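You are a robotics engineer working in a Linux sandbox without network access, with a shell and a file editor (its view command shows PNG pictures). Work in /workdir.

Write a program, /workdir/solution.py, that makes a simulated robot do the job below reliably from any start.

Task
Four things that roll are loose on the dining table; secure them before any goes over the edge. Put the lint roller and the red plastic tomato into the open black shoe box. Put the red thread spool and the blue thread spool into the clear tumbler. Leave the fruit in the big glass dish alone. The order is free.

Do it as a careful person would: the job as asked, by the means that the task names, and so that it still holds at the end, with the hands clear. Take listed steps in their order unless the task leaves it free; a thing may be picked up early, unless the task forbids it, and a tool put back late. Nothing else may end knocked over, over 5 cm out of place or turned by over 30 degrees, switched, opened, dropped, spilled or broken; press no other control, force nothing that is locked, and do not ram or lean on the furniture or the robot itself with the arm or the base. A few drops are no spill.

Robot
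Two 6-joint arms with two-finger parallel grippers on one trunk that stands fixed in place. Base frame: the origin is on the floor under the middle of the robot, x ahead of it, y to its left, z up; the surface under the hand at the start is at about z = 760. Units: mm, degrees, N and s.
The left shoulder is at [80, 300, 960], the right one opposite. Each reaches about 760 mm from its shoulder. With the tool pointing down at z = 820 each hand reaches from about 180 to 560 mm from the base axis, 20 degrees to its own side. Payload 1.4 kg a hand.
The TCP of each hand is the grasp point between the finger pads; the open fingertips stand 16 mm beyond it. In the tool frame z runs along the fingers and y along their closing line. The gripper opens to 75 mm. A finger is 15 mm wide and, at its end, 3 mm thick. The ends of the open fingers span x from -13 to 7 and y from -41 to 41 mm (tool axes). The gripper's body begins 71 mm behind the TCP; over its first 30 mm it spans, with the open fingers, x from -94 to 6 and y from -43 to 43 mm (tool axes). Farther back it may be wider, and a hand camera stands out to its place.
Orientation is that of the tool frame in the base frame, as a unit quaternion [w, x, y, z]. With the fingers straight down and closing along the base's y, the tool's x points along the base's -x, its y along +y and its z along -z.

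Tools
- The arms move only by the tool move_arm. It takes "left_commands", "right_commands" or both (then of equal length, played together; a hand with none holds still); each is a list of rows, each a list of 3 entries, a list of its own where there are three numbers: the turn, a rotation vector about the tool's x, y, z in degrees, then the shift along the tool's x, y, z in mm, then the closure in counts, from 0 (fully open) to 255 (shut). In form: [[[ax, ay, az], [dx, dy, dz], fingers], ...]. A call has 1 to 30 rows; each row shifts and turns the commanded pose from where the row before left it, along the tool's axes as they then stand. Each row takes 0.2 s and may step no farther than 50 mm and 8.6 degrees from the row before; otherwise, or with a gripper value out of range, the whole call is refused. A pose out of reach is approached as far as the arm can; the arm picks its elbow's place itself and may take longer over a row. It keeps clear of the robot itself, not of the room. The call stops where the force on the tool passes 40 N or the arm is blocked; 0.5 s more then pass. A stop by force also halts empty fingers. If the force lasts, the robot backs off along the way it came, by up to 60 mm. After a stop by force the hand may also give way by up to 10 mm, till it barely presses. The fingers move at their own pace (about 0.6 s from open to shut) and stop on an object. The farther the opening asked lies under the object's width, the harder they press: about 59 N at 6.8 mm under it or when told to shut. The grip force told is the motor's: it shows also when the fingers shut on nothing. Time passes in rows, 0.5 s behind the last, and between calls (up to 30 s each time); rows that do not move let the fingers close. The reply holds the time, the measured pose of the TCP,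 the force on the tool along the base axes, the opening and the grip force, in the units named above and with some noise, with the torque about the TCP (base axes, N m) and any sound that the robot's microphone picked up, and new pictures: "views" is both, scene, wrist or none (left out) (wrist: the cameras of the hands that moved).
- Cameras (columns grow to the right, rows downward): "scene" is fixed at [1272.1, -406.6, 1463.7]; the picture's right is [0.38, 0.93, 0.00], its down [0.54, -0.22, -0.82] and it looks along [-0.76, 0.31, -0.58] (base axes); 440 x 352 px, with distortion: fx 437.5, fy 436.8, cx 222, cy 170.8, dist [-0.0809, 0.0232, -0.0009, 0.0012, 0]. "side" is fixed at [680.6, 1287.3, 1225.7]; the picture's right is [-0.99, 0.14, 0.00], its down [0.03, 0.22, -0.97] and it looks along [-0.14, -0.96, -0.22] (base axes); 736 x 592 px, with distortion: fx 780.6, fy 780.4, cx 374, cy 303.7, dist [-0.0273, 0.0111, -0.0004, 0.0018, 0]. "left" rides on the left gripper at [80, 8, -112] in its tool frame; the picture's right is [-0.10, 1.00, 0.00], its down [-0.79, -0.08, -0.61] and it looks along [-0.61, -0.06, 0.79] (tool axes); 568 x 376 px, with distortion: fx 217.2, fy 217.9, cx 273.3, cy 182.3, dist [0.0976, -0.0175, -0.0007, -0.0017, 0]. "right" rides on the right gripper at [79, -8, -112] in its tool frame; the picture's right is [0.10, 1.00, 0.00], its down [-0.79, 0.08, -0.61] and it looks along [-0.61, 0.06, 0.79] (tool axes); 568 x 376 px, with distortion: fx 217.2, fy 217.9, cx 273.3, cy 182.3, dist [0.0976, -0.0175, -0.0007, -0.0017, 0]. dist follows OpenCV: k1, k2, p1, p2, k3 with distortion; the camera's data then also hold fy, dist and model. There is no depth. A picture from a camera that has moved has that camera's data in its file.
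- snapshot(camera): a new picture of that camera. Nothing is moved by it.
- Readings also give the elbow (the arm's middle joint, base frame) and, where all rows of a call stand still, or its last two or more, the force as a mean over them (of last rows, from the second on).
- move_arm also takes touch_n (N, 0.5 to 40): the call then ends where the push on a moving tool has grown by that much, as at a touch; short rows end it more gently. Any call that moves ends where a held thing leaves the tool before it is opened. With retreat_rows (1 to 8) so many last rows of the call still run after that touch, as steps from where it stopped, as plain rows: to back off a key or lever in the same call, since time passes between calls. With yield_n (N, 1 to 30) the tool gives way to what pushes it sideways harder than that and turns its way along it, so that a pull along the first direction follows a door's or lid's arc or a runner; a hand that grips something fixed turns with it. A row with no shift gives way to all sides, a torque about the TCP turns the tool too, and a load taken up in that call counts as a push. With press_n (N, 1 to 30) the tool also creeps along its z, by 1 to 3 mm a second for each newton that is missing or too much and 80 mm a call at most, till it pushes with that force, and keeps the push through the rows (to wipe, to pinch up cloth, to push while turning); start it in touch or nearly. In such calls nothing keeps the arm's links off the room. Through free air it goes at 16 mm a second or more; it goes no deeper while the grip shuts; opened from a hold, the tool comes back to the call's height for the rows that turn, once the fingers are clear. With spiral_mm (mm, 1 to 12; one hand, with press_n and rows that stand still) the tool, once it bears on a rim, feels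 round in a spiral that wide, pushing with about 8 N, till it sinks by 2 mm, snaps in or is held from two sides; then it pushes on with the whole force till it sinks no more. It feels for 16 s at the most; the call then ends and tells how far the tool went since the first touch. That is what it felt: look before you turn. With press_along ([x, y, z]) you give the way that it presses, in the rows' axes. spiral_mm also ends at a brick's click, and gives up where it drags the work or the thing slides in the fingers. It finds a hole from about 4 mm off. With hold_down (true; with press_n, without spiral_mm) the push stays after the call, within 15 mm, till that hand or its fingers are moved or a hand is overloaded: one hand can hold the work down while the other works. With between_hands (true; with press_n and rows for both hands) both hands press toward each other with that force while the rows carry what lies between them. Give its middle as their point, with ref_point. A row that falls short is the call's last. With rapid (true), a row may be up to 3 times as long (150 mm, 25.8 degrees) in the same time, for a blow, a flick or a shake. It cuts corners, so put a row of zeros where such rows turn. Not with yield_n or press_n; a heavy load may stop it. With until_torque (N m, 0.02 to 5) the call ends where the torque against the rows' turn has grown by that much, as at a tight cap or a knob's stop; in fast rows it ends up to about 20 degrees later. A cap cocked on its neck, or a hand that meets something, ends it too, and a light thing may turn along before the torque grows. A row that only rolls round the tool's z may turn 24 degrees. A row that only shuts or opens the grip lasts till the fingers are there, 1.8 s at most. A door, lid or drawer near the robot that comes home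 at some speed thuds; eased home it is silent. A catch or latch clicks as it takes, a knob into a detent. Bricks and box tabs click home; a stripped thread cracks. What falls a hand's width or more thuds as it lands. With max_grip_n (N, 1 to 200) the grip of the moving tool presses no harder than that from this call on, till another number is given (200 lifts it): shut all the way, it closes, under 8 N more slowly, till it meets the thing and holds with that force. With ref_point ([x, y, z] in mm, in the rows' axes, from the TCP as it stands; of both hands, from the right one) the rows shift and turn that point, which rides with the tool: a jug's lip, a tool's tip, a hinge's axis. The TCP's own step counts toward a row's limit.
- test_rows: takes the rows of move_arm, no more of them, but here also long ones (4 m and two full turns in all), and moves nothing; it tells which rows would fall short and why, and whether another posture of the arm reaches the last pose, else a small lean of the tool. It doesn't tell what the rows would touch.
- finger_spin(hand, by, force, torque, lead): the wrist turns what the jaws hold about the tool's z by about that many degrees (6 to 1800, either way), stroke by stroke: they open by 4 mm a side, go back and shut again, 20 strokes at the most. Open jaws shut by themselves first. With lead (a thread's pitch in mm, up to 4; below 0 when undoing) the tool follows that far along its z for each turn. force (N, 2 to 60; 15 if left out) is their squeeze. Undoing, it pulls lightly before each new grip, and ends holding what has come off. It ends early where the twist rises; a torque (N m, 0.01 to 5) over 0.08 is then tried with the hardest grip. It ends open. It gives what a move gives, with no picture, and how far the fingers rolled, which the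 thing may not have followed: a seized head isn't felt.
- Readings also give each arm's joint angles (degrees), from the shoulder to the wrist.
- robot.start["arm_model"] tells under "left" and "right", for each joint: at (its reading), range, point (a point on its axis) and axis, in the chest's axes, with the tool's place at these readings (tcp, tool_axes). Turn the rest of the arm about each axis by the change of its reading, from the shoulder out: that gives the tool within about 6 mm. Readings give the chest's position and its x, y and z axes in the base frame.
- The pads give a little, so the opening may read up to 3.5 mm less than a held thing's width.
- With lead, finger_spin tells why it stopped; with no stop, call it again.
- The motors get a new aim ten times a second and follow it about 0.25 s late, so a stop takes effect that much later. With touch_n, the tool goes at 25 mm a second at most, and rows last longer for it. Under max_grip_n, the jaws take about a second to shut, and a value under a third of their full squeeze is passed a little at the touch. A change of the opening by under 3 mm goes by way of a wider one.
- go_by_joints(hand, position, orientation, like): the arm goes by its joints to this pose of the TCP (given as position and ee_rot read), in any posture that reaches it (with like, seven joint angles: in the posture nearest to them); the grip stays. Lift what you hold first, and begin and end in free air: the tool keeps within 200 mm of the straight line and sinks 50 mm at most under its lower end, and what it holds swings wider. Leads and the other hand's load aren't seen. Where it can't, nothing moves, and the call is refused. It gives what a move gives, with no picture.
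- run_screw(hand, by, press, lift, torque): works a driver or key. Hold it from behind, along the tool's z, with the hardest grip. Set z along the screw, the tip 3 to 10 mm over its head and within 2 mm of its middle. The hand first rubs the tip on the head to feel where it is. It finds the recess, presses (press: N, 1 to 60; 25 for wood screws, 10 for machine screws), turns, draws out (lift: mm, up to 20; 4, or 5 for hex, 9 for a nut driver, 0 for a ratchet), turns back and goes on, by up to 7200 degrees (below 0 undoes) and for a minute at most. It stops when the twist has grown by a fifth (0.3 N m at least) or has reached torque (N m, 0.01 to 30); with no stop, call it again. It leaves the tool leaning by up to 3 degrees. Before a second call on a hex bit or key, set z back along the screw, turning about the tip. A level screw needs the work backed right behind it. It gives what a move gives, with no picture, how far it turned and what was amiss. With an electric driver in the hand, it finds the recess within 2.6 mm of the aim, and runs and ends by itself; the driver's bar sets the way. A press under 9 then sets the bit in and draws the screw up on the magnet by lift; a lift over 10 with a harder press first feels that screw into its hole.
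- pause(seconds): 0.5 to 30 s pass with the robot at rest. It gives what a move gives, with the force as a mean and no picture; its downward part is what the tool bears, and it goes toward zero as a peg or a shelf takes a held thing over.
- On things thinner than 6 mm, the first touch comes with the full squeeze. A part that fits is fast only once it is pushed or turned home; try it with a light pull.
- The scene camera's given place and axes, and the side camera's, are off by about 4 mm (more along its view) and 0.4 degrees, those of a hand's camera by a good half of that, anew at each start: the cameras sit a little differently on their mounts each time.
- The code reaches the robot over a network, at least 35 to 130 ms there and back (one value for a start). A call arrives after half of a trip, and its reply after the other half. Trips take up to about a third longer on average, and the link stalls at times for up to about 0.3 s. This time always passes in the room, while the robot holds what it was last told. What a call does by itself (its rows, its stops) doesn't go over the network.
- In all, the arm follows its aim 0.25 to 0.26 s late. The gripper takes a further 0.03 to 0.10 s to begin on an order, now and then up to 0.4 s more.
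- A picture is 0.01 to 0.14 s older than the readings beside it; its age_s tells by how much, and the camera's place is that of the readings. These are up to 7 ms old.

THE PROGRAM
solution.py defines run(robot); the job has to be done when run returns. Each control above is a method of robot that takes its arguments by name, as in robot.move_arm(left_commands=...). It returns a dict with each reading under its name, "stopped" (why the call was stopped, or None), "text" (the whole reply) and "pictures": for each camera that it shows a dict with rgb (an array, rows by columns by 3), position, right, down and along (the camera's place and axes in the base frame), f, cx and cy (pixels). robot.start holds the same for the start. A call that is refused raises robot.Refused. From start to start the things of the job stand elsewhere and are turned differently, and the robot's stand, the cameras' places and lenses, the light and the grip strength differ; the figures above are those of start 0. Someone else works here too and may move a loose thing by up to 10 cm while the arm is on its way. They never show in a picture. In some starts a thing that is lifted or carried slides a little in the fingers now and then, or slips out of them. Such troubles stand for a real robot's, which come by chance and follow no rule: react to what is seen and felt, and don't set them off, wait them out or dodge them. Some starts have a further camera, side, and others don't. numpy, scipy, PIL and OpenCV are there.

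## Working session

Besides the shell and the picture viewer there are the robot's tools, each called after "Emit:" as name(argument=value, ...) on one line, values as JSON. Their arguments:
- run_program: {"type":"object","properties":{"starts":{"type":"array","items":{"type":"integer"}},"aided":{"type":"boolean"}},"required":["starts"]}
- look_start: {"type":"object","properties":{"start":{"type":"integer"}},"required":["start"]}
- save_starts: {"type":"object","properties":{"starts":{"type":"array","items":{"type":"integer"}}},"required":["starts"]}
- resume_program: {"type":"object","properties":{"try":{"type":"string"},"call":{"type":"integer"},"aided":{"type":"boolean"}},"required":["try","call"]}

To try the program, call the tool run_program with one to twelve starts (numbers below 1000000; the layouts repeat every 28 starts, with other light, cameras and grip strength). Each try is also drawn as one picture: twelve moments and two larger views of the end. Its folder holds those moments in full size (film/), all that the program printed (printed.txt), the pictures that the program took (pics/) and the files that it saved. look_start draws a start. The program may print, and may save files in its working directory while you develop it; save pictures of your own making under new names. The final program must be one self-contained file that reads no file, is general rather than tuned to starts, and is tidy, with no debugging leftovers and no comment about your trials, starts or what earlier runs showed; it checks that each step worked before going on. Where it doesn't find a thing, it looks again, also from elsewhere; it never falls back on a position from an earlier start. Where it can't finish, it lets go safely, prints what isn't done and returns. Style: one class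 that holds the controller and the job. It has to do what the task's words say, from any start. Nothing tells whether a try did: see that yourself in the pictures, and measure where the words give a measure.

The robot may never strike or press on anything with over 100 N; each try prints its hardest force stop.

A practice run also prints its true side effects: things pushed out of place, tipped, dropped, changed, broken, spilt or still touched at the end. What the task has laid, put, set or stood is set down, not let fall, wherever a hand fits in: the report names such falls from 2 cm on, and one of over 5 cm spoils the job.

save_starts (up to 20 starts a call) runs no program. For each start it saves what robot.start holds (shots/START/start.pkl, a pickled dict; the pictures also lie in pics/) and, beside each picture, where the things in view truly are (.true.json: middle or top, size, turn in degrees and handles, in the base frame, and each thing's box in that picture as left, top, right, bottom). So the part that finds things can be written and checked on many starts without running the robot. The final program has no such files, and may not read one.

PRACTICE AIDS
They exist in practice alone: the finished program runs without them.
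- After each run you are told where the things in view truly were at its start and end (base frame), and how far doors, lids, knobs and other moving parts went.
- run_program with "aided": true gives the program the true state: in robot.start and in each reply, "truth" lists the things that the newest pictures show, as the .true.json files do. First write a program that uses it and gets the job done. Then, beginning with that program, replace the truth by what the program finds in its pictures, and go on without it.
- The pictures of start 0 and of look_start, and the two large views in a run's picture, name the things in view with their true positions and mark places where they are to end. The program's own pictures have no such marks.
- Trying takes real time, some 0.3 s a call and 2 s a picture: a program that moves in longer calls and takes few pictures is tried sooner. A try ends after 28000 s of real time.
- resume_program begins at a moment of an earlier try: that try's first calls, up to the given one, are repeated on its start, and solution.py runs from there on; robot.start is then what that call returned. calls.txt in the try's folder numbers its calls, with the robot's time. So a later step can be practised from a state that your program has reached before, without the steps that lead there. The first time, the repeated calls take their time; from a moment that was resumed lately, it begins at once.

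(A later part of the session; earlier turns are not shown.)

```bash
cd /workdir; cat src/c_plan.py
```

```text
    # Planning

    def evolve(self, cost, seeds, spread, rounds, keep=24, last=3):
        """Improve the best seeds by random steps; gives the survivors and their costs, best first.

        cost(candidates, limits) may skip its dear part for candidates that are over their limit.
        """
        costs, drift = cost(seeds, None), np.zeros_like(seeds)
        for i in range(rounds):
            order = np.argsort(costs)[:int(keep * (last / keep) ** min(1.5 * i / rounds, 1))]
            seeds, costs, drift = seeds[order], costs[order], drift[order]
            shape = (len(seeds), max(10, 200 // len(seeds)), seeds.shape[1])
            size = np.exp(self.random.uniform(-1.5 - 2 * i / rounds, 0, shape[:2] + (1,)))
            steps = self.random.normal(size=shape) * (self.random.random(shape) < 0.5) * size
            steps = steps * spread + drift[:, None] * self.random.normal(0.2, 0.4, size.shape)
            kids = (seeds[:, None] + steps).reshape(-1, shape[2])
            marks = cost(kids, np.repeat(costs, shape[1])).reshape(shape[:2])
            rows, best = np.arange(len(seeds)), marks.argmin(1)
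            step = steps[rows, best] * (marks[rows, best] < costs)[:, None]
            seeds, drift = seeds + step, 0.7 * drift + step
            costs = np.minimum(costs, marks[rows, best])
        order = np.argsort(costs)
        return seeds[order], costs[order]

    @staticmethod
    def promising(costs, limits):
        """The candidates worth a full rating; the costs of the others are put out of the race."""
        chosen = costs <= (np.sort(costs)[:500][-1] if limits is None else limits)
        costs[~chosen] = np.inf
        return chosen

    def obstacles(self, hand, skip=None):
        """Spheres of the loose things and of the other arm, which is parked for work on a thing."""
        other = OTHER[hand]
        q = PARKED[other] if skip else self.joints(other)
        centres, _ = self.arm_spheres(other, q, HAND[[5, -7, -1]])
        spheres = [np.column_stack([centres, np.full(len(centres), 85.0)])]
        return np.vstack(spheres + [self.body(name, self.place[name]) for name in HOME_OF
                                    if name in self.place and name != skip])

    @staticmethod
    def gap_to_spheres(centres, spheres):
        low, high = centres.reshape(-1, 3).min(0), centres.reshape(-1, 3).max(0)
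        away = np.linalg.norm(spheres[:, :3] - np.clip(spheres[:, :3], low, high), axis=1)
        gap = np.full(centres.shape[:-1], 100, np.float32)
        x, y, z = np.moveaxis(centres, -1, 0).astype(np.float32, order="C")
        for a, b, c, radius in spheres[away < spheres[:, 3] + 70].astype(np.float32):
            gap = np.minimum(gap, np.sqrt((x - a) ** 2 + (y - b) ** 2 + (z - c) ** 2) - radius)
        return gap

    def gap_to_container(self, name, centres, solid):
        x, y, z = np.moveaxis(apply(inverse(self.place[name]), centres), -1, 0)
        if name == "tumbler":
            side, above = np.hypot(x, y) - TUMBLER_RADIUS, z - TUMBLER_HEIGHT - 0.5
        else:
            x, y, above = np.abs(x) - BOX[0] + 1, np.abs(y) - BOX[1] + 1, z - BOX[2]
            side = np.where((x > 0) & (y > 0), np.hypot(x, y), np.maximum(x, y))
        side = (side if solid else np.abs(side)) - 1.5
        return np.where((side > 0) & (above > 0), np.hypot(side, above), np.maximum(side, above))

    def gaps(self, centres, radii, obstacles, solid):
        """Each sphere's distance from the obstacles and containers, these hollow or solid."""
        gap = self.gap_to_spheres(centres, obstacles)
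        for name in FLOOR.keys() & self.place.keys():
            gap = np.minimum(gap, self.gap_to_container(name, centres, solid))
        return gap - radii

    def arm_gap(self, hand, q, carried, obstacles, solid):
        """The least clearance of the arm at joints q; the table may come a little nearer."""
        centres, radii = self.arm_spheres(hand, q, carried)
        above_table = centres[..., 2] - radii - TABLE
        above_table = np.maximum(above_table, 2 * above_table)
        return np.minimum(self.gaps(centres, radii, obstacles, solid), above_table).min(-1)

    def load(self, name, in_tool):
        """Spheres of a held thing in the tool's frame, the wider the more it could swing there."""
        spheres = self.body(name, np.eye(4))
        centres = apply(in_tool, spheres[:, :3])
        lever = np.linalg.norm(centres.reshape((-1,) + spheres[:, :3].shape), axis=-1).mean(0)
        radii = spheres[:, 3] + 0.1 * np.maximum(lever - 70, 0)
        return np.concatenate([centres, 0 * centres[..., :1] + radii[:, None]], -1)

    def holds(self, hand):
        return self.held is not None and self.held.hand == hand

    def carried(self, hand):
        """Spheres of a hand and of what it holds."""
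        load = [self.load(self.held.name, self.held.pose)] if self.holds(hand) else []
        return np.vstack([hand_spheres(self.opening[hand]), *load])

    def load_gap(self, hand, q, load, obstacles, solid):
        centres = apply(forward(hand, q)[0], load[..., :3])
        return self.gaps(centres, load[..., 3], obstacles, solid).min(-1)

    def route(self, hand, goal):
        """Joints to pass on a clear way to the goal, with whatever the hand holds."""
        start = self.joints(hand)
        carried, obstacles = self.carried(hand), self.obstacles(hand)
        ends = forward(hand, np.stack([start, goal]))[0]
        count = int(np.clip(np.ptp(apply(ends, carried[:, :3]), axis=0).max() / 40, 4, 14))

        def stops(vias):
            return np.stack([start + 0 * vias[:, :6], vias[:, :6], vias[:, 6:],
                             goal + 0 * vias[:, :6]], 1)

        def cost(vias, limits):
            q = between(stops(vias), [count] * 3)
            marks = apply(forward(hand, q)[0], carried[[0, -1], :3])
            length = np.linalg.norm(np.diff(marks, axis=1), axis=-1).mean(-1)
            costs = 0.004 * length.sum(1) + strain(q).mean(1) + 0.002 * np.abs(
                np.diff(q, axis=1)).sum((1, 2))
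            if self.holds(hand):
                back = np.maximum(origin(ends)[:, 0].min() - marks[:, :, 0, 0], 0)
                costs += 0.02 * back.mean(1) + 0.004 * (marks[:, :, 0, 2].mean(1) - TABLE)
            live = self.promising(costs, limits)
            if live.any():
                gap = self.arm_gap(hand, q[live], carried, obstacles, True)
                costs[live] += (crowding(gap - 8)[:, 1:] * (length[live] + 5) / 40).sum(1)
            return costs

        direct = np.concatenate([(2 * start + goal) / 3, (start + 2 * goal) / 3])
        way = between(stops(direct[None]), [count] * 3)[0]
        gap = self.arm_gap(hand, way, carried, obstacles, True)
        if gap.min() < min(30, gap[0] - 1, gap[-1] - 1):
            spread = np.tile([6.0, 10, 12, 12, 8, 15], 2)
            lifts = [np.append(joints_for(hand, shift(up * Z_AXIS) @ ends[0]),
                               joints_for(hand, shift(up * Z_AXIS) @ ends[1]))
                     for up in (20, 50, 100, 150)]
            seeds = np.vstack([direct, lifts, direct + spread * self.random.normal(size=(150, 12))])
            vias, _ = self.evolve(cost, seeds, spread, 12, keep=10, last=2)
            way = between(stops(vias[:1]), [count] * 3)[0]
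            if self.arm_gap(hand, way, carried, obstacles, True).min() < min(4, gap[0] - 3):
                raise Hitch("no clear way")
        return way

    def stroke(self, hand, contact, blend, depth, rise):
        """Joints at a contact, at the given depth short of it, and risen clear from there.

        The first piece keeps to the plane of the pads, blend degrees off the fingers' line;
        rise holds how far the second piece goes up, comes back and pitches outward.
        """
        angle = np.radians(blend)
        near = contact @ shift(-depth * np.stack([np.sin(angle), 0 * angle, np.cos(angle)], -1))
        out = unit((origin(contact) - SHOULDER[hand]) * [1, 1, 0])
        clear = nudge(near, np.hstack([rise[:, :1] * Z_AXIS - rise[:, 1:2] * out,
                                       rise[:, 2:] * np.cross(out, Z_AXIS)]))
        return joints_for(hand, np.stack([contact, near, clear], 1))

    def is_lying(self, name):
        return name != "tomato" and abs(self.place[name][2, 2]) < 0.7

    def grasp_poses(self, name, grasps):
        """Tool poses for grasps given as heading, pitch, lean and offset along the thing."""
        heading, pitch, lean = grasps[:, :3].T
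        offset = np.clip(grasps[:, 3], -3, 5)
        pose = self.place[name]
        if self.is_lying(name):
            own = np.degrees(np.arctan2(pose[1, 2], pose[0, 2]))
            heading = own + 180 * np.round((heading - own) / 180)
        spot = origin(pose) + {"lint roller": (40 + 8 * offset[:, None]) * pose[:3, 2],
                               "tomato": (2 + 0.3 * offset[:, None]) * Z_AXIS}.get(
            name, (2 if self.is_lying(name) else 8 + 0.5 * offset[:, None]) * Z_AXIS)
        return (shift(spot) @ turn(2, heading) @ turn(0, lean) @ turn(1, -pitch) @ FINGERS_DOWN
                @ shift(-PAD_CENTRE))

    def grasp_stroke(self, hand, name, grasps):
        rise = np.column_stack([np.full(len(grasps), 50), grasps[:, 5:7]])
        return self.stroke(hand, self.grasp_poses(name, grasps), grasps[:, 4], 45, rise)

    def sight_cost(self, name, cameras):
        """The cost of cameras that have a thing off their middle, or from a side that hides it."""
        pose = self.place[name]
        seen = origin(inverse(cameras) @ pose)
        off_view = np.abs(seen[..., :2] / seen[..., 2:] + [0, 0.3]) - [0.4, 0.22]
        costs = 10 * np.maximum(off_view, 0).sum(-1)
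        for sight in self.bad_sights[name] + [pose[:3, 2]] * (HOME_OF[name] == "tumbler"):
            costs += 8 * np.exp(50 * (np.abs(unit(origin(cameras - pose)) @ sight) - 1))
        return costs

    def grasp_cost(self, hand, name, grasps, limits):
        stroke = self.grasp_stroke(hand, name, grasps)
        tools = forward(hand, stroke)[0]
        free_lean = 28 if name == "tomato" or self.is_lying(name) else 5
        costs = (strain(stroke).max(1) + self.sight_cost(name, tools[:, 1:] @ self.mount[hand]).sum(1)
                 + ((grasps[:, 1:7] / [60, free_lean, 4, 40, 100, 25]) ** 2).sum(1))
        live = self.promising(costs, limits)
        if live.any():
            q, fingers = between(stroke[live], [3, 2]), hand_spheres(GRIPS[name].before)
            obstacles, own = self.obstacles(hand, name), self.body(name, self.place[name])
            load = self.load(name, inverse(tools[live, :1]) @ self.place[name])
            gap = self.arm_gap(hand, q, fingers, obstacles, False)
            gap[:, -1] = self.arm_gap(hand, q[:, -1], fingers, obstacles, True) - 8
            palm = self.gap_to_spheres(apply(tools[live, 0], HAND[:, :3]), own) - HAND[:, 3]
            lifted = self.load_gap(hand, q[:, 1:4], load, obstacles, False)
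            costs[live] += (crowding(gap.min(1)) + 0.5 * crowding(palm.min(1) + 4)
                            + 0.3 * crowding(lifted.min(1) + 6))
            if name == "tomato":
                leaf = self.gap_to_spheres(apply(forward(hand, q)[0], fingers[:, :3]), own[1:])
                costs[live] += 5 * np.clip(1 - (leaf - fingers[:, 3]).min((1, 2)) / 16, 0, 2) ** 2
        return costs

    def release_poses(self, name, in_tool, releases):
        """Tool poses for releases given as heading, pitch, lean, x, y and the gap underneath."""
        home = HOME_OF[name]
        tool = (turn(2, releases[:, 0]) @ turn(0, releases[:, 2]) @ turn(1, -releases[:, 1])
                @ FINGERS_DOWN)
        thing = tool @ in_tool
        spheres = BODIES[name]
        under = ((thing[:, None, 2, :3] * spheres[:, :3]).sum(-1) - spheres[:, 3]).min(1)
        spot = np.column_stack([releases[:, 3:5], FLOOR[home] - under + 3 + np.abs(releases[:, 5])])
        return shift(apply(self.place[home], spot) - origin(thing)) @ tool

    def release_stroke(self, hand, name, in_tool, releases):
        depth, up = (15, 55) if HOME_OF[name] == "tumbler" else (45, 105)
        rise = np.column_stack([up + releases[:, 9], releases[:, 7:9]])
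        contact = self.release_poses(name, in_tool, releases)
        return self.stroke(hand, contact, releases[:, 6], depth, rise)

    def release_cost(self, hand, name, in_tool, releases, limits):
        """The cost of releases for a thing that is held at in_tool."""
        stroke = self.release_stroke(hand, name, in_tool, releases)
        thing = forward(hand, stroke[:, 0])[0] @ in_tool
        home = HOME_OF[name]
        local = inverse(self.place[home]) @ thing
        costs = strain(stroke).max(1) + ((releases[:, 7:10] / [150, 30, 60]) ** 2).sum(1)
        if home == "tumbler":
            outside = np.hypot(local[:, 0, 3], local[:, 1, 3]) - 16
            costs += (0.05 * local[:, 2, 3] + 0.3 * np.maximum(local[:, 2, 3] - TUMBLER_HEIGHT, 0)
                      + 3 * np.maximum(outside, 0)
                      + (2 if self.contents(home) else 7) * np.minimum(local[:, 2, 2] ** 6, 0.6)
                      + (np.linalg.norm(local[:, :2, 3] - self.free_side(), axis=1) / 14) ** 2)
        else:
            fall = local[:, 2, 3] - FLOOR[home] - RESTS[name][0][1]
            if name == "lint roller":
                fall += np.maximum(15 * local[:, 2, 2], 0)
            else:
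                fall += np.maximum(local[:, 2, :3] @ TOMATO_MIDDLE - 3, 0)
            outside = np.abs(local[:, :2, 3]) - BOX[:2] + 30
            costs += (0.08 * fall + 0.2 * np.maximum(fall - 12, 0) + 5 * np.maximum(fall - 40, 0)
                      + 0.025 * np.maximum(fall - 22, 0) ** 2 + 5 * np.maximum(outside, 0).sum(1))
            if name == "lint roller":
                costs += (local[:, 2, 2] / 0.3) ** 2 + (releases[:, 2] / 70) ** 2
                if not self.is_home("tomato"):
                    costs += self.room_cost(hand, local)
        live = self.promising(costs, limits)
        if live.any():
            q, fingers = between(stroke[live], [3, 5]), hand_spheres(GRIPS[name].after)
            obstacles = self.obstacles(hand, name)
            load = self.load(name, in_tool if in_tool.ndim == 2 else in_tool[live, None])
            gap = self.arm_gap(hand, q, fingers, obstacles, False) - self.caution[name]
            carried = self.load_gap(hand, q, load, obstacles, False) - 2 * self.caution[name]
            top = np.minimum(self.arm_gap(hand, q[:, -1], fingers, obstacles, True),
                             self.load_gap(hand, q[:, -1:], load, obstacles, True)[:, 0])
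            away = apply(inverse(thing[live, None]) @ forward(hand, q[:, 4:])[0], fingers[:, :3])
            leaving = self.gap_to_spheres(away, BODIES[name]) - fingers[:, 3]
            costs[live] += (crowding(gap.min(1)) + crowding(carried.min(1)) + crowding(top - 5)
                            + (0 if home == "tumbler" else crowding(leaving.min((1, 2)) + 10)))
        return costs

    def free_side(self):
        """Where in the tumbler, from its middle, the next spool should go."""
        toward_robot = unit((SHOULDER["right"] - origin(self.place["tumbler"]))[:2])
        for name in self.contents("tumbler"):
            offset = (origin(self.place[name]) - origin(self.place["tumbler"]))[:2]
            return -14 * unit(offset + toward_robot)
        return 14 * toward_robot

    def room_cost(self, hand, local):
        """The cost of laying the roller where the tomato would best be set down."""
        box = self.place["shoe box"]
        spots = self.grid(np.array([[-110, -50], [111, 51]]), 20, 33.0)
        reach = np.linalg.norm(apply(box, spots)[:, :2] - SHOULDER["left"][:2], axis=1)
        centres = apply(local, BODIES["lint roller"][::2, :3])
        apart = np.linalg.norm(spots[:, None] - centres[:, None], axis=-1)
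        room = (apart - BODIES["lint roller"][::2, 3]).min(-1)
        return (0.05 * np.maximum(60 - room, 0) + 0.02 * np.maximum(reach - 580, 0)).min(1)

    def release_seeds(self, name, count):
        reach = (14, 14, 70) if HOME_OF[name] == "tumbler" else (125, 65, 20)
        return self.random.uniform([-180, -50, -50, -reach[0], -reach[1], 0, -30, 0, 0, -10],
                                   [180, 70, 50, *reach, 60, 60, 20, 20], (count, 10))

    def move_cost(self, hand, name, moves, limits):
        """The cost of moves, each a grasp followed by a release."""
        grasps, releases = moves[:, :7], moves[:, 7:]
        in_tool = inverse(self.grasp_poses(name, grasps)) @ self.place[name]
        costs = self.release_cost(hand, name, in_tool, releases, limits)
        live = np.isfinite(costs)
        if live.any():
            left = None if limits is None else (limits - costs)[live]
            costs[live] += self.grasp_cost(hand, name, grasps[live], left)
        return costs

    def plan(self, hand, name):
        """The best grasp with a release that suits it."""
        plan = SimpleNamespace(hand=hand, name=name, cost=np.inf, slide=np.zeros(3))
        if max(np.linalg.norm(origin(self.place[one])[:2] - SHOULDER[hand][:2])
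               for one in (name, HOME_OF[name])) > 900:
            return plan
        seeds = self.random.uniform([-180, -45, -25, -3, -20, 0, 0], [180, 60, 25, 5, 30, 60, 15],
                                    (3000, 7))
        if name != "tomato" and not self.is_lying(name):
            seeds[:, 2] = 0
        grasps, costs = self.evolve(partial(self.grasp_cost, hand, name), seeds, GRASP_STEP, 5,
                                    keep=60, last=40)
        if costs[0] > WORST_COST:
            return plan
        grasps = grasps[costs < costs[0] + 6]
        seeds = np.hstack([grasps[self.random.integers(len(grasps), size=8000)],
                           self.release_seeds(name, 8000)])
        seeds[::2, 8] = seeds[::2, 1]
        moves, costs = self.evolve(partial(self.move_cost, hand, name), seeds, MOVE_STEP, 70, 60)
        plan.cost, plan.grasp, plan.release = costs[0], moves[0, :7], moves[0, 7:]
        return plan

    @contextmanager
    def supposing(self, places):
        """Plan as if things stood at these places."""
        kept, self.place = self.place, {**self.place, **places}
        try:
            yield
        finally:
            self.place = kept

    def slid(self, offset):
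        """The places of the box and its contents after a slide."""
        return {name: shift(offset) @ self.place[name]
                for name in ("shoe box", *self.contents("shoe box"))}

    def direct_plan(self, name):
        """The best plan of either hand; the search is repeated while it is poor."""
        plans, hands = [], SHOULDER
        for _ in range(3):
            plans += [self.plan(hand, name) for hand in hands]
            best = min(plans, key=lambda plan: plan.cost)
            hands = {plan.hand for plan in plans if plan.cost < 2 * best.cost}
            if best.cost < GOOD_COST:
                break
        return best

    def best_plan(self, name):
        """The best plan, which may begin by drawing a far box nearer."""
        plan = self.direct_plan(name)
        if plan.cost > POOR_COST and HOME_OF[name] == "shoe box" and self.slides < MOST_SLIDES:
            offset = self.way_nearer()
            if offset.any():
                with self.supposing(self.slid(offset)):
                    nearer = self.direct_plan(name)
                nearer.cost, nearer.slide = nearer.cost + SLIDE_COST, offset
                return nearer if nearer.cost < plan.cost else plan
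        return plan

    def cost_after(self, plan, name):
        """What moving another thing would cost once the plan is carried out."""
        if plan.cost > WORST_COST:
            return np.inf
        in_tool = inverse(self.grasp_poses(plan.name, plan.grasp[None])[0]) @ self.place[plan.name]
        with self.supposing(self.slid(plan.slide)):
            released = self.release_poses(plan.name, in_tool, plan.release[None])[0] @ in_tool
            self.place[plan.name] = self.rest_below(plan.name, released)
            return min(self.best_plan(name).cost, WORST_COST)

    def choose(self, names):
        """The plan to carry out next: a spool if it is easy, else the better order for the box."""
        plans = []
        for name in names:
            if HOME_OF[name] == "tumbler":
                plans.append(self.best_plan(name))
                if plans[-1].cost < GOOD_COST:
                    return plans[-1]
        boxed, orders = [name for name in names if HOME_OF[name] == "shoe box"], []
        for name in boxed:
            plan = self.best_plan(name)
            later = sum(self.cost_after(plan, other) for other in boxed if other != name)
            orders.append((plan.cost + later, plan))
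            if plan.cost + later < 1.5 * GOOD_COST:
                break
        if orders:
            plans.append(min(orders, key=lambda order: order[0])[1])
        return min(plans, key=lambda plan: plan.cost)

    def revise_grasp(self, plan):
        """Adapt a plan a little to new measurements."""
        first = np.append(plan.grasp, plan.release)

        def cost(moves, limits):
            change = (((moves - first) / MOVE_STEP)[:, :7] ** 2).sum(1) * 2
            return change + self.move_cost(plan.hand, plan.name, moves, limits)

        moves, costs = self.evolve(cost, first[None], MOVE_STEP / 2, 14, keep=1, last=1)
        if costs[0] > 1.5 * plan.cost + 4:
            raise Hitch(f"the grasp of the {plan.name} has to be planned anew")
        plan.grasp, plan.release = moves[0, :7], moves[0, 7:]

    def revise_release(self, afresh):
        """The stroke that sets the held thing down, adapted a little or also searched afresh."""
        held = self.held
        first, size = held.release, 0.1 if afresh else 1.0

        def cost(releases, limits):
            change = np.minimum(size * (((releases - first) / RELEASE_STEP) ** 2).sum(1),
                                1 if afresh else np.inf)
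            return change + self.release_cost(held.hand, held.name, held.pose, releases, limits)

        seeds = np.vstack([first, self.release_seeds(held.name, 6000 if afresh else 0)])
        releases, costs = self.evolve(cost, seeds, RELEASE_STEP, 40 if afresh else 20, keep=30)
        if costs[0] > WORST_COST:
            raise Hitch(f"no good way to set the {held.name} down")
        held.release = releases[0]
        return self.release_stroke(held.hand, held.name, held.pose, releases[:1])[0]

    def way_nearer(self):
        """A clear shift that brings a far box nearer by a useful length, or else zero."""
        here = origin(self.place["shoe box"])
        stood = here if self.box_stood is None else self.box_stood
        reach = self.gap_to_container("shoe box", (SHOULDER["left"] * [1, 1, 0])[None], True)[0]
        longest = min(reach - EASY_REACH, FARTHEST_SLIDE - np.linalg.norm(here - stood))
        spheres = [self.body(name, self.place[name]) for name in HOME_OF
                   if name in self.place and not self.contains("shoe box", self.place[name])]
        if "tumbler" in self.place:
            spheres.append([[*self.middle("tumbler"), TUMBLER_RADIUS]])
        spheres, inward = np.vstack(spheres), unit(-here * [1, 1, 0])
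        options, room = [], np.minimum(1.4 * spheres[:, 3], 35)
        for heading in (0, 30, -30):
            offsets = np.outer(np.arange(0, longest + 1, 5), turn(2, heading)[:3, :3] @ inward)
            gaps = self.gap_to_container("shoe box", spheres[:, :3] - offsets[:, None], True)
            clear = (gaps >= np.minimum(gaps[:1] - 3, spheres[:, 3] + room)).all(1)
            options += list(offsets[np.logical_and.accumulate(clear)])
        return max((offset for offset in options if offset @ inward > 19),
                   key=lambda offset: offset @ inward, default=np.zeros(3))

    def wall_stroke(self, hand, grips):
        rise = np.tile([45.0, 0, 0], (len(grips), 1))
        return self.stroke(hand, self.place["shoe box"] @ grips, np.zeros(len(grips)), 40, rise)

    def wall_grip(self, offset):
        """The hand, and its pose in the box's frame, for sliding the box by one of its walls."""
        grips = np.array([
            turn(2, 90.0 * side) @ shift([BOX[side % 2] - 1, along, BOX[2] - 12])
            @ turn(2, heading) @ turn(1, pitch) @ FINGERS_DOWN
            for side in range(4) for along in np.linspace(-1, 1, 9) * (BOX[1 - side % 2] - 25)
            for heading in (90, -90) for pitch in range(-60, 61, 10)])
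        fingers, options = hand_spheres(WALL_OPENING), []
        for hand in SHOULDER:
            costs = 3 * (1 + grips[:, 2, 2])
            for places in ({}, self.slid(offset)):
                with self.supposing(places):
                    q = between(self.wall_stroke(hand, grips), [2, 2])
                    obstacles = self.obstacles(hand, "shoe box")
                    gap = self.arm_gap(hand, q, fingers, obstacles, False).min(1)
                    top = self.arm_gap(hand, q[:, -1], fingers, obstacles, True)
                costs += 2 * strain(q).max(1) + crowding(gap) + crowding(top - 5)
            options.append((costs.min(), hand, grips[costs.argmin()]))
        cost, hand, grip = min(options, key=lambda option: option[0])
        if cost > WORST_COST / 2:
            raise Hitch("no good way to take hold of the shoe box")
        return hand, grip

    def viewpoint(self, hand, target, distance, steepness, tried):
        """Joints from which the hand's camera sees a point well, and their cost."""
        start, carried = self.joints(hand), self.carried(hand)
        obstacles, around = self.obstacles(hand), target + 25 * circle(6)

        def cost(q, limits):
            tool = forward(hand, q)[0]
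            camera = tool @ self.mount[hand]
            x, y, z = apply(inverse(camera), target[None])[:, 0].T
            sight = origin(camera) - target
            z = np.maximum(z, 20)
            costs = (strain(q) + (x / z / 0.6) ** 2 + ((y / z + 0.45) / 0.15) ** 2
                     + ((np.linalg.norm(sight, axis=1) - distance) / 90) ** 2
                     + ((np.arcsin(unit(sight)[:, 2]) - np.radians(steepness)) / 0.3) ** 2
                     + 6 * self.behind_box(origin(camera)[:, None], around).mean(1)
                     + 0.1 * np.maximum(TABLE + BOX[2] + 45 - tool[:, 2, 3], 0)
                     + (((q - start) / [60, 80, 80, 100, 60, 120]) ** 2).sum(1))
            for eye in tried:
                costs += 4 * np.exp(-np.sum((origin(camera) - eye) ** 2, 1) / 90 ** 2)
            live = self.promising(costs, limits)
            if live.any():
                costs[live] += crowding(self.arm_gap(hand, q[live], carried, obstacles, True) - 20)
            return costs

        seeds = self.random.uniform([-60, -10, 40, -20, -30, -100], [60, 60, 120, 84, 30, 100],
                                    (3000, 6))
        q, costs = self.evolve(cost, np.vstack([start, seeds]), np.array([8, 8, 10, 12, 10, 25]),
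                               14, keep=12)
        return q[0], costs[0]
```

```bash
cd /workdir; cat src/d_job.py; cat dev/ed.py dev/build.sh dev/mkdbg.sh; cat dev/dbg.py | head -120
```

```text
    # Moving

    def send(self, hand, rows, views="none"):
        try:
            self.reading = self.robot.move_arm(**{hand + "_commands": rows}, views=views)
        except self.robot.Refused as refusal:
            self.command[hand] = self.read_tool(hand)
            raise Hitch(f"refused: {refusal}") from refusal
        if self.reading["stopped"]:
            self.command[hand] = self.read_tool(hand)
            raise Hitch(f"stopped: {self.reading['stopped']}")
        if self.holds(hand) and not self.grips(hand, self.held.name):
            raise Hitch(f"the {self.held.name} left the fingers")

    def still(self, hand, views="none"):
        self.send(hand, [[[0, 0, 0], [0, 0, 0], self.closure[hand]]], views)

    def grips(self, hand, name):
        return GRIPS[name].least <= self.reading[hand + "_gripper_width"] <= GRIPS[name].most

    def open(self, hand, opening):
        closure = round(255 * (1 - opening / FULL_OPENING))
        self.opening[hand] = opening
        if closure != self.closure[hand]:
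            self.closure[hand] = closure
            self.still(hand)

    def shut(self, hand):
        self.closure[hand] = 255
        self.still(hand)
        self.still(hand)

    def sag(self, hand, q):
        """How far the joints give under the weight of the held thing."""
        if not self.holds(hand):
            return 0.0
        turned = q[:, None] + np.eye(7, 6, -1)
        heights = (forward(hand, turned)[0] @ self.held.pose)[..., 2, 3]
        return (heights[:, :1] - heights[:, 1:]) * JOINT_GIVE * GRIPS[self.held.name].weight

    def aim(self, hand, stops):
        """Command these joint readings, one to a row."""
        rows = []
        for pose in forward(hand, stops)[0]:
            step = difference(inverse(self.command[hand]) @ pose, np.eye(4))
            rows.append([step[3:].tolist(), step[:3].tolist(), self.closure[hand]])
            self.command[hand] = pose
        for first in range(0, len(rows), 30):
            self.send(hand, rows[first:first + 30])

    def follow(self, hand, way, pace):
        """Move along a way of joints at pace mm a row, leading each joint by its friction."""
        way = between(np.vstack([self.joints(hand), way]), [4] * len(way))
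        side, aims = np.zeros(6), [joints_for(hand, self.command[hand])]
        for q, step in zip(way[1:], np.diff(way, axis=0)):
            side = np.clip(side + step / 0.3, -1, 1)
            aims.append(q - self.joint_error(hand, self.state) + JOINT_LAG * side)
        aims = np.array(aims)
        aims[1:] -= self.sag(hand, way[1:])
        aims[1:, 2] = np.maximum(aims[1:, 2], STRAIGHTEST_ELBOW)
        poses = forward(hand, aims)[0]
        steps = difference(poses[1:], poses[:-1])
        lengths = np.maximum(np.linalg.norm(steps[:, :3], axis=1) / pace,
                             np.linalg.norm(steps[:, 3:], axis=1) / min(7.0, pace / 3))
        passed = np.append(0, np.cumsum(lengths + 1e-6))
        count = int(passed[-1]) + 1
        times = np.convolve(np.r_[0, np.arange(count + 1), count] / count, [0.5, 0.5], "valid")[1:]
        self.let_play(hand, np.linalg.norm(steps * [1, 1, 1, 2, 2, 2], axis=1).sum())
        self.aim(hand, np.stack([np.interp(times * passed[-1], passed, joint)
                                 for joint in aims.T], 1))

    def settle(self, hand, goal, tolerance):
        """Correct what friction has left of the way to the goal."""
        for _ in range(5):
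            miss = difference(self.tool(hand), forward(hand, goal)[0])
            if np.linalg.norm(miss[:3]) < tolerance and np.linalg.norm(miss[3:]) < 1.5:
                return
            if np.linalg.norm(miss[:3]) > 25:
                if self.holds(hand):
                    self.caution[self.held.name] = min(self.caution[self.held.name] + 2, 6)
                raise Hitch("the arm is held up")
            steps = np.outer([0.5, 1], np.clip(goal - self.joints(hand), -0.8, 0.8))
            aims = joints_for(hand, self.command[hand]) + steps
            aims[:, 2] = np.maximum(aims[:, 2], STRAIGHTEST_ELBOW)
            self.aim(hand, aims)

    def travel(self, hand, goal):
        """Go through free air, where a wide miss shows that the robot has cut a command short."""
        self.follow(hand, self.route(hand, goal)[1:], CARRY if self.held else FAST)
        miss = difference(self.tool(hand), forward(hand, goal)[0])
        if np.linalg.norm(miss * [1, 1, 1, 4, 4, 4]) > 15:
            self.command[hand] = nudge(self.command[hand], miss)
            self.follow(hand, goal[None], SLOW)

    def back_out(self):
        """Leave a tight place along the stroke that led into it."""
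        if self.way_out:
            hand, stroke = self.way_out
            way = between(stroke, [6, 8])
            apart = np.linalg.norm(origin(forward(hand, way)[0]) - origin(self.tool(hand)), axis=1)
            self.way_out = None
            self.follow(hand, way[min(apart.argmin() + 1, len(way) - 1):], SLOW * 1.5)

    def park(self, hand):
        if np.abs(self.joints(hand) - PARKED[hand]).max() > 8:
            self.travel(hand, PARKED[hand])

    # Looking

    def look(self, hand, wanted=()):
        """Take a picture with a hand and measure all that it shows; gives the names seen."""
        self.still(hand, "wrist")
        return self.study(self.view_of(hand, self.reading["pictures"][hand]), wanted)

    def look_from_scene(self, wanted=()):
        picture = self.robot.snapshot(camera="scene")["pictures"]["scene"]
        return self.study(self.view_of("scene", picture), wanted)

    def study(self, view, wanted):
        """Measure all things in a view, the clearest first; gives the names seen."""
        if self.holds(view.name):
            self.observe_held(view)
        elif view.name in SHOULDER and self.finger_checks[view.name] < 4:
            self.finger_checks[view.name] += 1
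            self.observe_fingers(view)
        merits = {name: 0.0 for name in THINGS if not (self.held and self.held.name == name)}
        for name, pose in self.place.items():
            merits[name] = self.merit(self.track(view, name, self.expect(view, name, pose)))
        return {name for name in sorted(merits, key=merits.get, reverse=True)
                if self.observe(view, name, name in wanted)}

    def look_at(self, name, target, distance, tried):
        """Look for a thing at a point, from another side than those tried."""
        steepness = 88 if name == "tomato" else 72 if self.is_home(name) else 60
        options = [(*self.viewpoint(hand, target, distance, steepness, tried), hand)
                   for hand in SHOULDER]
        q, _, hand = min(options, key=lambda option: option[1] + 3 * self.holds(option[2]))
        if abs(origin(forward(hand, q)[0])[1] - origin(self.tool(OTHER[hand]))[1]) < 330:
            self.park(OTHER[hand])
        self.travel(hand, q)
        tried.append(self.eye(hand))
        return name in self.look(hand, [name])

    def confirm(self, name):
        """Look at a thing's supposed place till it is sure; forget a place that stays empty."""
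        tried, misses = [sighting.eye for sighting in self.sightings[name]], 0
        for _ in range(4):
            misses += not self.look_at(name, self.middle(name), 310, tried)
            if self.is_sure(name):
                return True
            if misses > 1 + self.is_home(name):
                break
        self.last_known[name] = origin(self.place.pop(name))
        return False

    def find(self, name):
        """Make sure of a thing's place, going over the table with the hands' cameras if need be."""
        if self.is_sure(name):
            return True
        self.look_from_scene([name])
        if name in self.place and self.confirm(name):
            return True
        spots = self.grid(np.array([[440, -400], [701, 401]]), 200, TABLE + 25)
        last, tried = self.last_known.get(name, spots.mean(0) - 60 * X_AXIS), []
        for spot in [last, *sorted(spots, key=lambda spot: np.linalg.norm(spot - last))]:
            if self.look_at(name, spot, 380, tried) and self.confirm(name):
                return True
        return False

    # The job

    def pick(self, plan):
        """Approach a thing in steps, measuring it anew at each, and take it."""
        hand, name = plan.hand, plan.name
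        self.open(hand, GRIPS[name].before)
        stroke = self.grasp_stroke(hand, name, plan.grasp[None])[0]
        self.travel(hand, stroke[2])
        for stage in (2, 1, 0):
            expected = self.place[name]
            self.loosen(name, NUDGED_SD * [1, 1, 3, 1, 1, 1] / 2)
            if name not in self.look(hand, [name]) and stage:
                self.sightings[name] = []
                self.bad_sights[name].append(unit(self.eye(hand) - origin(expected)))
                raise Hitch(f"the {name} is not where it was")
            if np.linalg.norm(origin(self.place[name] - expected)) > (15, 20, 35)[stage]:
                raise Hitch(f"the {name} has moved")
            if stage:
                self.revise_grasp(plan)
            stroke = self.grasp_stroke(hand, name, plan.grasp[None])[0]
            self.way_out = hand, stroke
            goal = stroke[max(stage - 1, 0)]
            if np.linalg.norm(origin(forward(hand, goal)[0] - self.tool(hand))) > 6:
                self.follow(hand, goal[None], SLOW)
            self.settle(hand, goal, 2.5)
        self.shut(hand)
        self.sightings[name] = []
        if not self.grips(hand, name):
            self.loosen(name, LOOSE_SD / 2)
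            raise Hitch(f"the fingers missed the {name}")
        pose = self.place.pop(name)
        self.held = SimpleNamespace(hand=hand, name=name, taken_by=stroke, release=plan.release,
                                    pose=self.seated(name, inverse(self.tool(hand)) @ pose))
        self.last_known[name] = origin(pose)
        self.opening[hand] = self.reading[hand + "_gripper_width"]
        self.follow(hand, stroke[1][None], SLOW)
        self.way_out = None
        self.look(hand)

    @staticmethod
    def seated(name, in_tool):
        """A pose in the tool's frame after the pads have centred and squared it."""
        axis = in_tool[:3, 2] * (name != "tomato")
        twist = np.degrees(np.cross(axis, axis * [1, 0, 1]))
        return nudge(in_tool, np.append(-in_tool[1, 3] * Y_AXIS, twist))

    def bring_over(self):
        """Carry the held thing over its container, and follow that if it has moved."""
        hand, home = self.held.hand, HOME_OF[self.held.name]
        searched = False
        for _ in range(4):
            self.park(OTHER[hand])
            self.travel(hand, self.revise_release(True)[2])
            expected = self.place[home]
            self.loosen(home, NUDGED_SD / 2)
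            if home in self.look_from_scene([home]) | self.look(hand, [home]) or searched:
                if np.linalg.norm(origin(self.place[home] - expected)) < 15:
                    return
            else:
                searched, self.sightings[home] = True, []
            if not self.find(home):
                break
        raise Hitch(f"the {home} could not be measured")

    def deliver(self):
        """Set the held thing down in its container, measuring both again on the way in."""
        hand, name = self.held.hand, self.held.name
        home = HOME_OF[name]
        self.bring_over()
        stroke = self.revise_release(False)
        self.follow(hand, stroke[2][None], SLOW)
        self.way_out = hand, stroke
        self.follow(hand, stroke[1][None], SLOW)
        self.settle(hand, stroke[1], 4)
        self.loosen(home, NUDGED_SD / 2)
        self.look(hand)
        stroke = self.revise_release(False)
        self.way_out = hand, stroke
        self.follow(hand, stroke[0][None], SLOW * 0.7)
        self.settle(hand, stroke[0], 3)
        self.loosen(home, NUDGED_SD)
        for content in self.contents(home):
            self.loosen(content, LOOSE_SD / 3)
        self.let_go()
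        self.back_out()
        self.look(hand, [name])

    def let_go(self):
        """Open the fingers where they are, and expect the thing to come to rest just below."""
        held, self.held = self.held, None
        tool = self.tool(held.hand)
        self.last_known[held.name] = origin(tool @ held.pose)
        self.put(held.name, self.rest_below(held.name, tool @ held.pose), LOOSE_SD / 2)
        self.sightings[held.name].append(SimpleNamespace(eye=self.eye(held.hand), plain=True))
        self.open(held.hand, GRIPS[held.name].after)
        self.still(held.hand)

    def rest_below(self, name, pose):
        rest, height, _ = RESTS[name][0]
        home = HOME_OF[name]
        floor = TABLE + (FLOOR[home] if self.contains(home, pose) else 0)
        if name == "lint roller":
            rest = turn(2, np.degrees(np.arctan2(pose[1, 2], pose[0, 2]))) @ rest
        elif name == "tomato":
            rest = shift(-origin(pose)) @ pose
        return shift(np.append(pose[:2, 3], floor + height)) @ rest

    def slide_box(self, offset):
        """Pinch a wall of the box and slide it over the table; it is then measured anew."""
        self.slides += 1
        hand, grip = self.wall_grip(offset)
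        self.park(OTHER[hand])
        self.open(hand, WALL_OPENING)
        self.travel(hand, self.wall_stroke(hand, grip[None])[0, 2])
        expected = self.place["shoe box"]
        self.loosen("shoe box", NUDGED_SD)
        self.look_from_scene(["shoe box"])
        self.look(hand, ["shoe box"])
        if np.linalg.norm(origin(self.place["shoe box"] - expected)) > 20:
            raise Hitch("the shoe box has moved")
        stroke = self.wall_stroke(hand, grip[None])[0]
        self.way_out = hand, stroke
        self.follow(hand, stroke[::-1], SLOW)
        self.settle(hand, stroke[0], 4)
        self.shut(hand)
        if self.box_stood is None:
            self.box_stood = origin(self.place["shoe box"])
        way = shift(np.outer([0.25, 0.5, 0.75, 1], offset)) @ self.tool(hand)
        self.put("shoe box", shift(offset) @ self.place["shoe box"], 3 * NUDGED_SD)
        self.way_out = hand, self.wall_stroke(hand, grip[None])[0]
        self.follow(hand, joints_for(hand, way), SLOW / 2)
        self.open(hand, WALL_OPENING)
        self.still(hand)
        self.back_out()

    def way_back(self):
        """The shift that returns a box that was drawn nearer to its place, or None."""
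        if self.box_stood is not None and self.is_sure("shoe box"):
            offset = (self.box_stood - origin(self.place["shoe box"])) * [1, 1, 0]
            if np.linalg.norm(offset) > 20:
                return offset
        return None

    def recover(self):
        """After a hitch: give up a thing that has slipped out, and get the hands into free air."""
        if self.held and not self.grips(self.held.hand, self.held.name):
            held, self.held = self.held, None
            self.last_known[held.name] = origin(self.tool(held.hand)) * [1, 1, 0] + 785 * Z_AXIS
        for hand in SHOULDER:
            self.loosen((hand, "offset"), OFFSET_SD / 2)
            if self.closure[hand] == 255 and not self.holds(hand):
                self.open(hand, min(FULL_OPENING, self.reading[hand + "_gripper_width"] + 20))
        self.back_out()
        for hand in SHOULDER:
            q = self.joints(hand)
            if self.arm_gap(hand, q, self.carried(hand), self.obstacles(hand), True) < 5:
                self.follow(hand, (q - [0, 6, 0, 0, 0, 0])[None], SLOW)

    def put_back(self):
        """Return the held thing to where it was taken from."""
        hand, stroke = self.held.hand, self.held.taken_by
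        self.travel(hand, stroke[2])
        self.way_out = hand, stroke
        self.follow(hand, stroke[1::-1], SLOW)
        self.let_go()
        self.back_out()

    def step(self):
        """Do the next piece of work; gives False when there is none left."""
        if self.held:
            name = self.held.name
            self.tries[name] += 1
            if self.tries[name] % 4 and self.tries[name] < MOST_TRIES and self.find(HOME_OF[name]):
                self.deliver()
            else:
                self.put_back()
            return True
        for name in THINGS:
            if self.tries[name] < MOST_TRIES and not self.find(name):
                self.tries[name] += MOST_TRIES // 2
                return True
        names = [name for name, home in HOME_OF.items() if self.tries[name] < MOST_TRIES
                 and self.is_sure(name) and self.is_sure(home) and not self.is_home(name)]
        if not names:
            offset = self.way_back()
            if offset is None or self.slides > MOST_SLIDES + 2:
                return False
            self.slide_box(offset)
            return True
        if "tomato" in names and self.leaves_seen < LEAVES_SEEN:
            self.look_at("tomato", self.middle("tomato"), 260, [])
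        plan = self.choose(names)
        if plan.slide.any():
            self.slide_box(plan.slide)
            return True
        self.tries[plan.name] += 1
        if plan.cost > WORST_COST:
            self.sightings[plan.name] = []
            raise Hitch(f"no good way to move the {plan.name}")
        self.park(OTHER[plan.hand])
        self.pick(plan)
        return True

    def attempt(self, action, *arguments):
        """Run an action; after a hitch, report it and recover."""
        try:
            return action(*arguments)
        except Hitch as hitch:
            print(f"Hitch: {hitch}")
        for _ in range(2):
            try:
                self.recover()
                break
            except Hitch as hitch:
                print(f"Hitch while recovering: {hitch}")
        return True

    def run(self):
        for name in ("scene", *SHOULDER):
            self.study(self.view_of(name, self.robot.start["pictures"][name]), ())
        for _ in range(MOST_STEPS):
            if not self.attempt(self.step):
                break
        for _ in range(3):
            if self.held:
                self.attempt(self.put_back)
        for hand in SHOULDER:
            self.attempt(self.park, hand)
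        undone = [name for name in HOME_OF if not (self.is_sure(name) and self.is_home(name))]
        for name in undone:
            print(f"Not done: the {name} is not known to be in the {HOME_OF[name]}.")
        if self.way_back() is not None:
            print("Not done: the shoe box is not back at its place.")
        elif not undone:
            print("Done: all four things were seen in their containers.")


def run(robot):
    Job(robot).run()
def sub(p,a,b):
    s=open(p).read(); assert s.count(a)==1,(p,a[:60],s.count(a)); open(p,'w').write(s.replace(a,b))
def cut(p,a,b,new):
    s=open(p).read(); i=s.index(a); j=s.index(b,i); open(p,'w').write(s[:i]+new+s[j:])
A,V,P,J=['/workdir/src/'+x for x in('a_head.py','b_vision.py','c_plan.py','d_job.py')]
#!/bin/bash
cd /workdir; cat src/[a-d]_*.py > dev/prog.py
#!/bin/bash
cd /workdir; dev/build.sh; cat dev/prog.py dev/dbg.py > solution.py; python3 -c "import ast;ast.parse(open('solution.py').read())"


# ---------------- practice wrapper ----------------
import pickle, time, traceback, functools
np.set_printoptions(suppress=True,linewidth=200,precision=1)
LOG=[]; EV=[]
def ev(*a): EV.append(f'[{len(LOG)-1}] '+' '.join(str(x) for x in a))
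class Tap:
    def __init__(s,r): s.r=r; s.start=r.start; s.Refused=r.Refused; LOG.append(('start',{},r.start,None))
    def __getattr__(s,n):
        def f(**k):
            o=getattr(s.r,n)(**k); j=s.job
            LOG.append((n,k,o,dict(place=dict(j.place),state=j.state.copy(),cov=j.covariance.astype(np.float32),held=None if not j.held else dict(vars(j.held)),command=dict(j.command),opening=dict(j.opening))))
            if o.get('stopped') or 'out of reach' in o['text']: ev('STOP',o.get('stopped'),'reach' if 'out of reach' in o['text'] else '')
            return o
        return f
def spy(name,show):
    g=getattr(Job,name)
    def f(s,*a,**k):
        t=time.process_time()
        try: r=g(s,*a,**k)
        except Hitch as e: ev(name,'HITCH',e); raise
        m=show(s,r,*a,**k)
        if m is not None: ev(name,m,f'{time.process_time()-t:.1f}s')
        return r
    setattr(Job,name,f)
spy('observe',lambda s,r,v,n,d: f'{v.name} {n} w{int(d)} '+(f'q{r.quality:.2f} sh{r.share:.2f} su{r.surprise:.0f} ch{r.change[:3]} at{origin(s.place[n])}' if r else 'none') if r or d else None)
spy('observe_held',lambda s,r,v: f'{origin(s.held.pose)} {s.held.pose[:3,2]*100}')
spy('observe_fingers',lambda s,r,v: f'{v.name} {s.state[s.slot[v.name]]}')
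spy('plan',lambda s,r,h,n: f'{h} {n} {r.cost:.1f}'+(f' {r.grasp.round()} {r.release.round()}' if hasattr(r,'grasp') else ''))
spy('revise_grasp',lambda s,r,p: f'{p.grasp.round()}')
spy('revise_release',lambda s,r,a: f'{a} {s.held.release.round()} gap {s.arm_gap(s.held.hand,between(r,[4,8]),hand_spheres(GRIPS[s.held.name].after),s.obstacles(s.held.hand),False).min():.0f}')
spy('settle',lambda s,r,h,g,t: f'{difference(s.tool(h),forward(h,g)[0])}')
spy('follow',lambda s,r,h,w,*a: f'{h} {origin(s.tool(h))} miss {difference(s.tool(h),forward(h,w[-1])[0])[:3]} F{s.reading[h+"_contact_force"]} w{s.reading[h+"_gripper_width"]}')
spy('route',lambda s,r,h,g: f'{h} {len(r)}')
spy('viewpoint',lambda s,r,h,t,*a: f'{h} {t} {r[0].round()} c{r[1]:.1f}')
spy('pick',lambda s,r,p: f'{p.name} err {s.joint_error(p.hand,s.state)}')
_lg=Job.let_go
def let_go(s):
    h=s.held; P=s.tool(h.hand)@h.pose
    m=f'release {h.name[:4]} {h.hand[0]} at {origin(P)} tilt {np.degrees(np.arcsin(P[2,2])):.0f}'; ev(m); _lg(s)
Job.let_go=let_go
spy('choose',lambda s,r,n: f'{r.name} {r.hand} {r.cost:.0f} {r.slide}')
spy('aim',lambda s,r,h,st: f'{origin(s.tool(h))}' if len(st)==2 else None)
spy('wall_grip',lambda s,r,o: f'{o} {r[0]} {origin(r[1])} {r[1][:3,2]*100}')
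spy('slide_box',lambda s,r,o: print('slid',o) or 'ok')
spy('deliver',lambda s,r: 'ok')
def run(robot):
    t=Tap(robot); j=Job(t); t.job=j
    try: j.run()
    except Exception: print(traceback.format_exc()[-1500:])
    finally:
        open('events.txt','w').write('\n'.join(EV)+'\n'); pickle.dump(LOG,open('log.pkl','wb'))
```

```bash
cd /workdir; cat dev/hs.py; cat dev/an.py; ls runs | tail -30
```

```text
from rj import *
def one(d):
    L=pickle.load(open(d+'/log.pkl','rb')); R=truth_of(L); s=''; first=None
    j0=job_at(L,1)
    for c in('scene','left','right'): j0.view_of(c,L[0][2]['pictures'][c])
    for i,(n,k,o,j) in enumerate(L[:-1]):
        if not(j and j['held'] and j['held']['name']=='lint roller'): first=None; continue
        t=R[i][0].get('lint roller')
        if not o.get('pictures') or not t: continue
        c=list(o['pictures'])[0]; job=job_at(L,i); j2=job_at(L,i+1); job.white=j0.white; job.state=j2.state; job.place=j2.place; h=job.held.hand
        if not j2.held: continue
        T=job.tool(h); true=apply(inverse(T),np.array([t['centre']],float))[0]
        ang=lambda p:np.degrees(np.arctan2(p[2]-3,p[0]+3))
        if first is None:
            first=ang(true); cam=origin(job.mount[h]); endon=np.degrees(np.arccos(abs(unit(cam-origin(job.held.pose)-50*job.held.pose[:3,2])@job.held.pose[:3,2]))); s+=f' [{h[0]} view{endon:.0f} lever{np.linalg.norm(true):.0f}]'
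        if c=='scene':
            old=job.held.pose; v=job.view_of(c,o['pictures'][c]); job.observe_held(v); e=np.linalg.norm((origin(job.held.pose)-true)[[0,2]]); e0=np.linalg.norm((origin(old)-true)[[0,2]])
            s+=f' S{e0:.0f}>{e:.0f}'+('-' if job.held.pose is old else '')
        elif c==h: s+=f' {np.linalg.norm((origin(j2.held.pose)-true)[[0,2]]):.0f}'
    return d.split('/')[-1][4:]+s
if __name__=='__main__':
    from multiprocessing import Pool
    print('\n'.join(Pool(2).map(one,[d for a in sys.argv[1:] for d in sorted(glob.glob(f'/workdir/runs/{a}*'))],1)))
from vt import *
import glob,re
def named(T,last):
    out={}; sp=[]
    for t in T:
        n={'plastic tomato':'tomato'}.get(t['name'],t['name'])
        if n=='thread spool': sp.append(t)
        elif n in THINGS or 'remote' in n: out[n]=t
    if len(sp)==2: out['red spool'],out['blue spool']=sp
    elif sp:
        c=np.array(sp[0]['centre']); k=[n for n in('red spool','blue spool') if n in last]
        if k: out[min(k,key=lambda n:np.linalg.norm(c-last[n]['centre']))]=sp[0]
    return out
def truth_of(L):
    last={}; R=[]
    for n,k,o,j in L:
        cur=named(o.get('truth',[]),last); last={**last,**cur}; R.append((cur,last))
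    return R
if __name__=='__main__':
  for run in sys.argv[1:]:
    for d in sorted(glob.glob(f'/workdir/runs/{run}*')):
        L=pickle.load(open(d+'/log.pkl','rb')); R=truth_of(L); E=open(d+'/events.txt').read().split('\n')
        print('==',d.split('/')[-1]); out=[]
        prev={}; bad={}
        for i,((n,k,o,j),(cur,last)) in enumerate(zip(L,R)):
            held=j['held']['name'] if j and j['held'] else None
            for m,t in cur.items():
                c=np.array(t['centre'],float)
                if m in prev and m!=held and np.linalg.norm(c-prev[m][1])>2.4: out.append((i,f'  {m} moved [{prev[m][0]}..{i}] {c-prev[m][1]} to {c} yaw {t["yaw"]}'))
                prev[m]=(i,c)
            if j:
                for m,P in j['place'].items():
                    if m in last:
                        c=np.array(last[m]['centre'],float); e=np.linalg.norm((origin(P)-c)[:2])
                        b=e>(45 if m=='tomato' else 25)
                        if b and not bad.get(m): out.append((i,f'  !! {m} est {origin(P)} true {c}'))
                        bad[m]=b
        for e in E:
            if re.search(r'HITCH|STOP|\] release|\] pick',e): out.append((int(e[1:e.index(']')])+.5,e[:110]))
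        for i,s in sorted(out,key=lambda x:x[0]): print(s if s[0]=='[' else f'[{i}]'+s)
010_start14
010_start15
010_start16
010_start18
010_start19
010_start31
010_start9
011_start20
011_start21
011_start22
011_start23
011_start24
011_start25
011_start26
011_start27
011_start33
011_start40
011_start41
012_start49
012_start51
012_start52
012_start54
012_start55
012_start59
012_start65
012_start66
012_start67
012_start71
012_start73
012_start74
```

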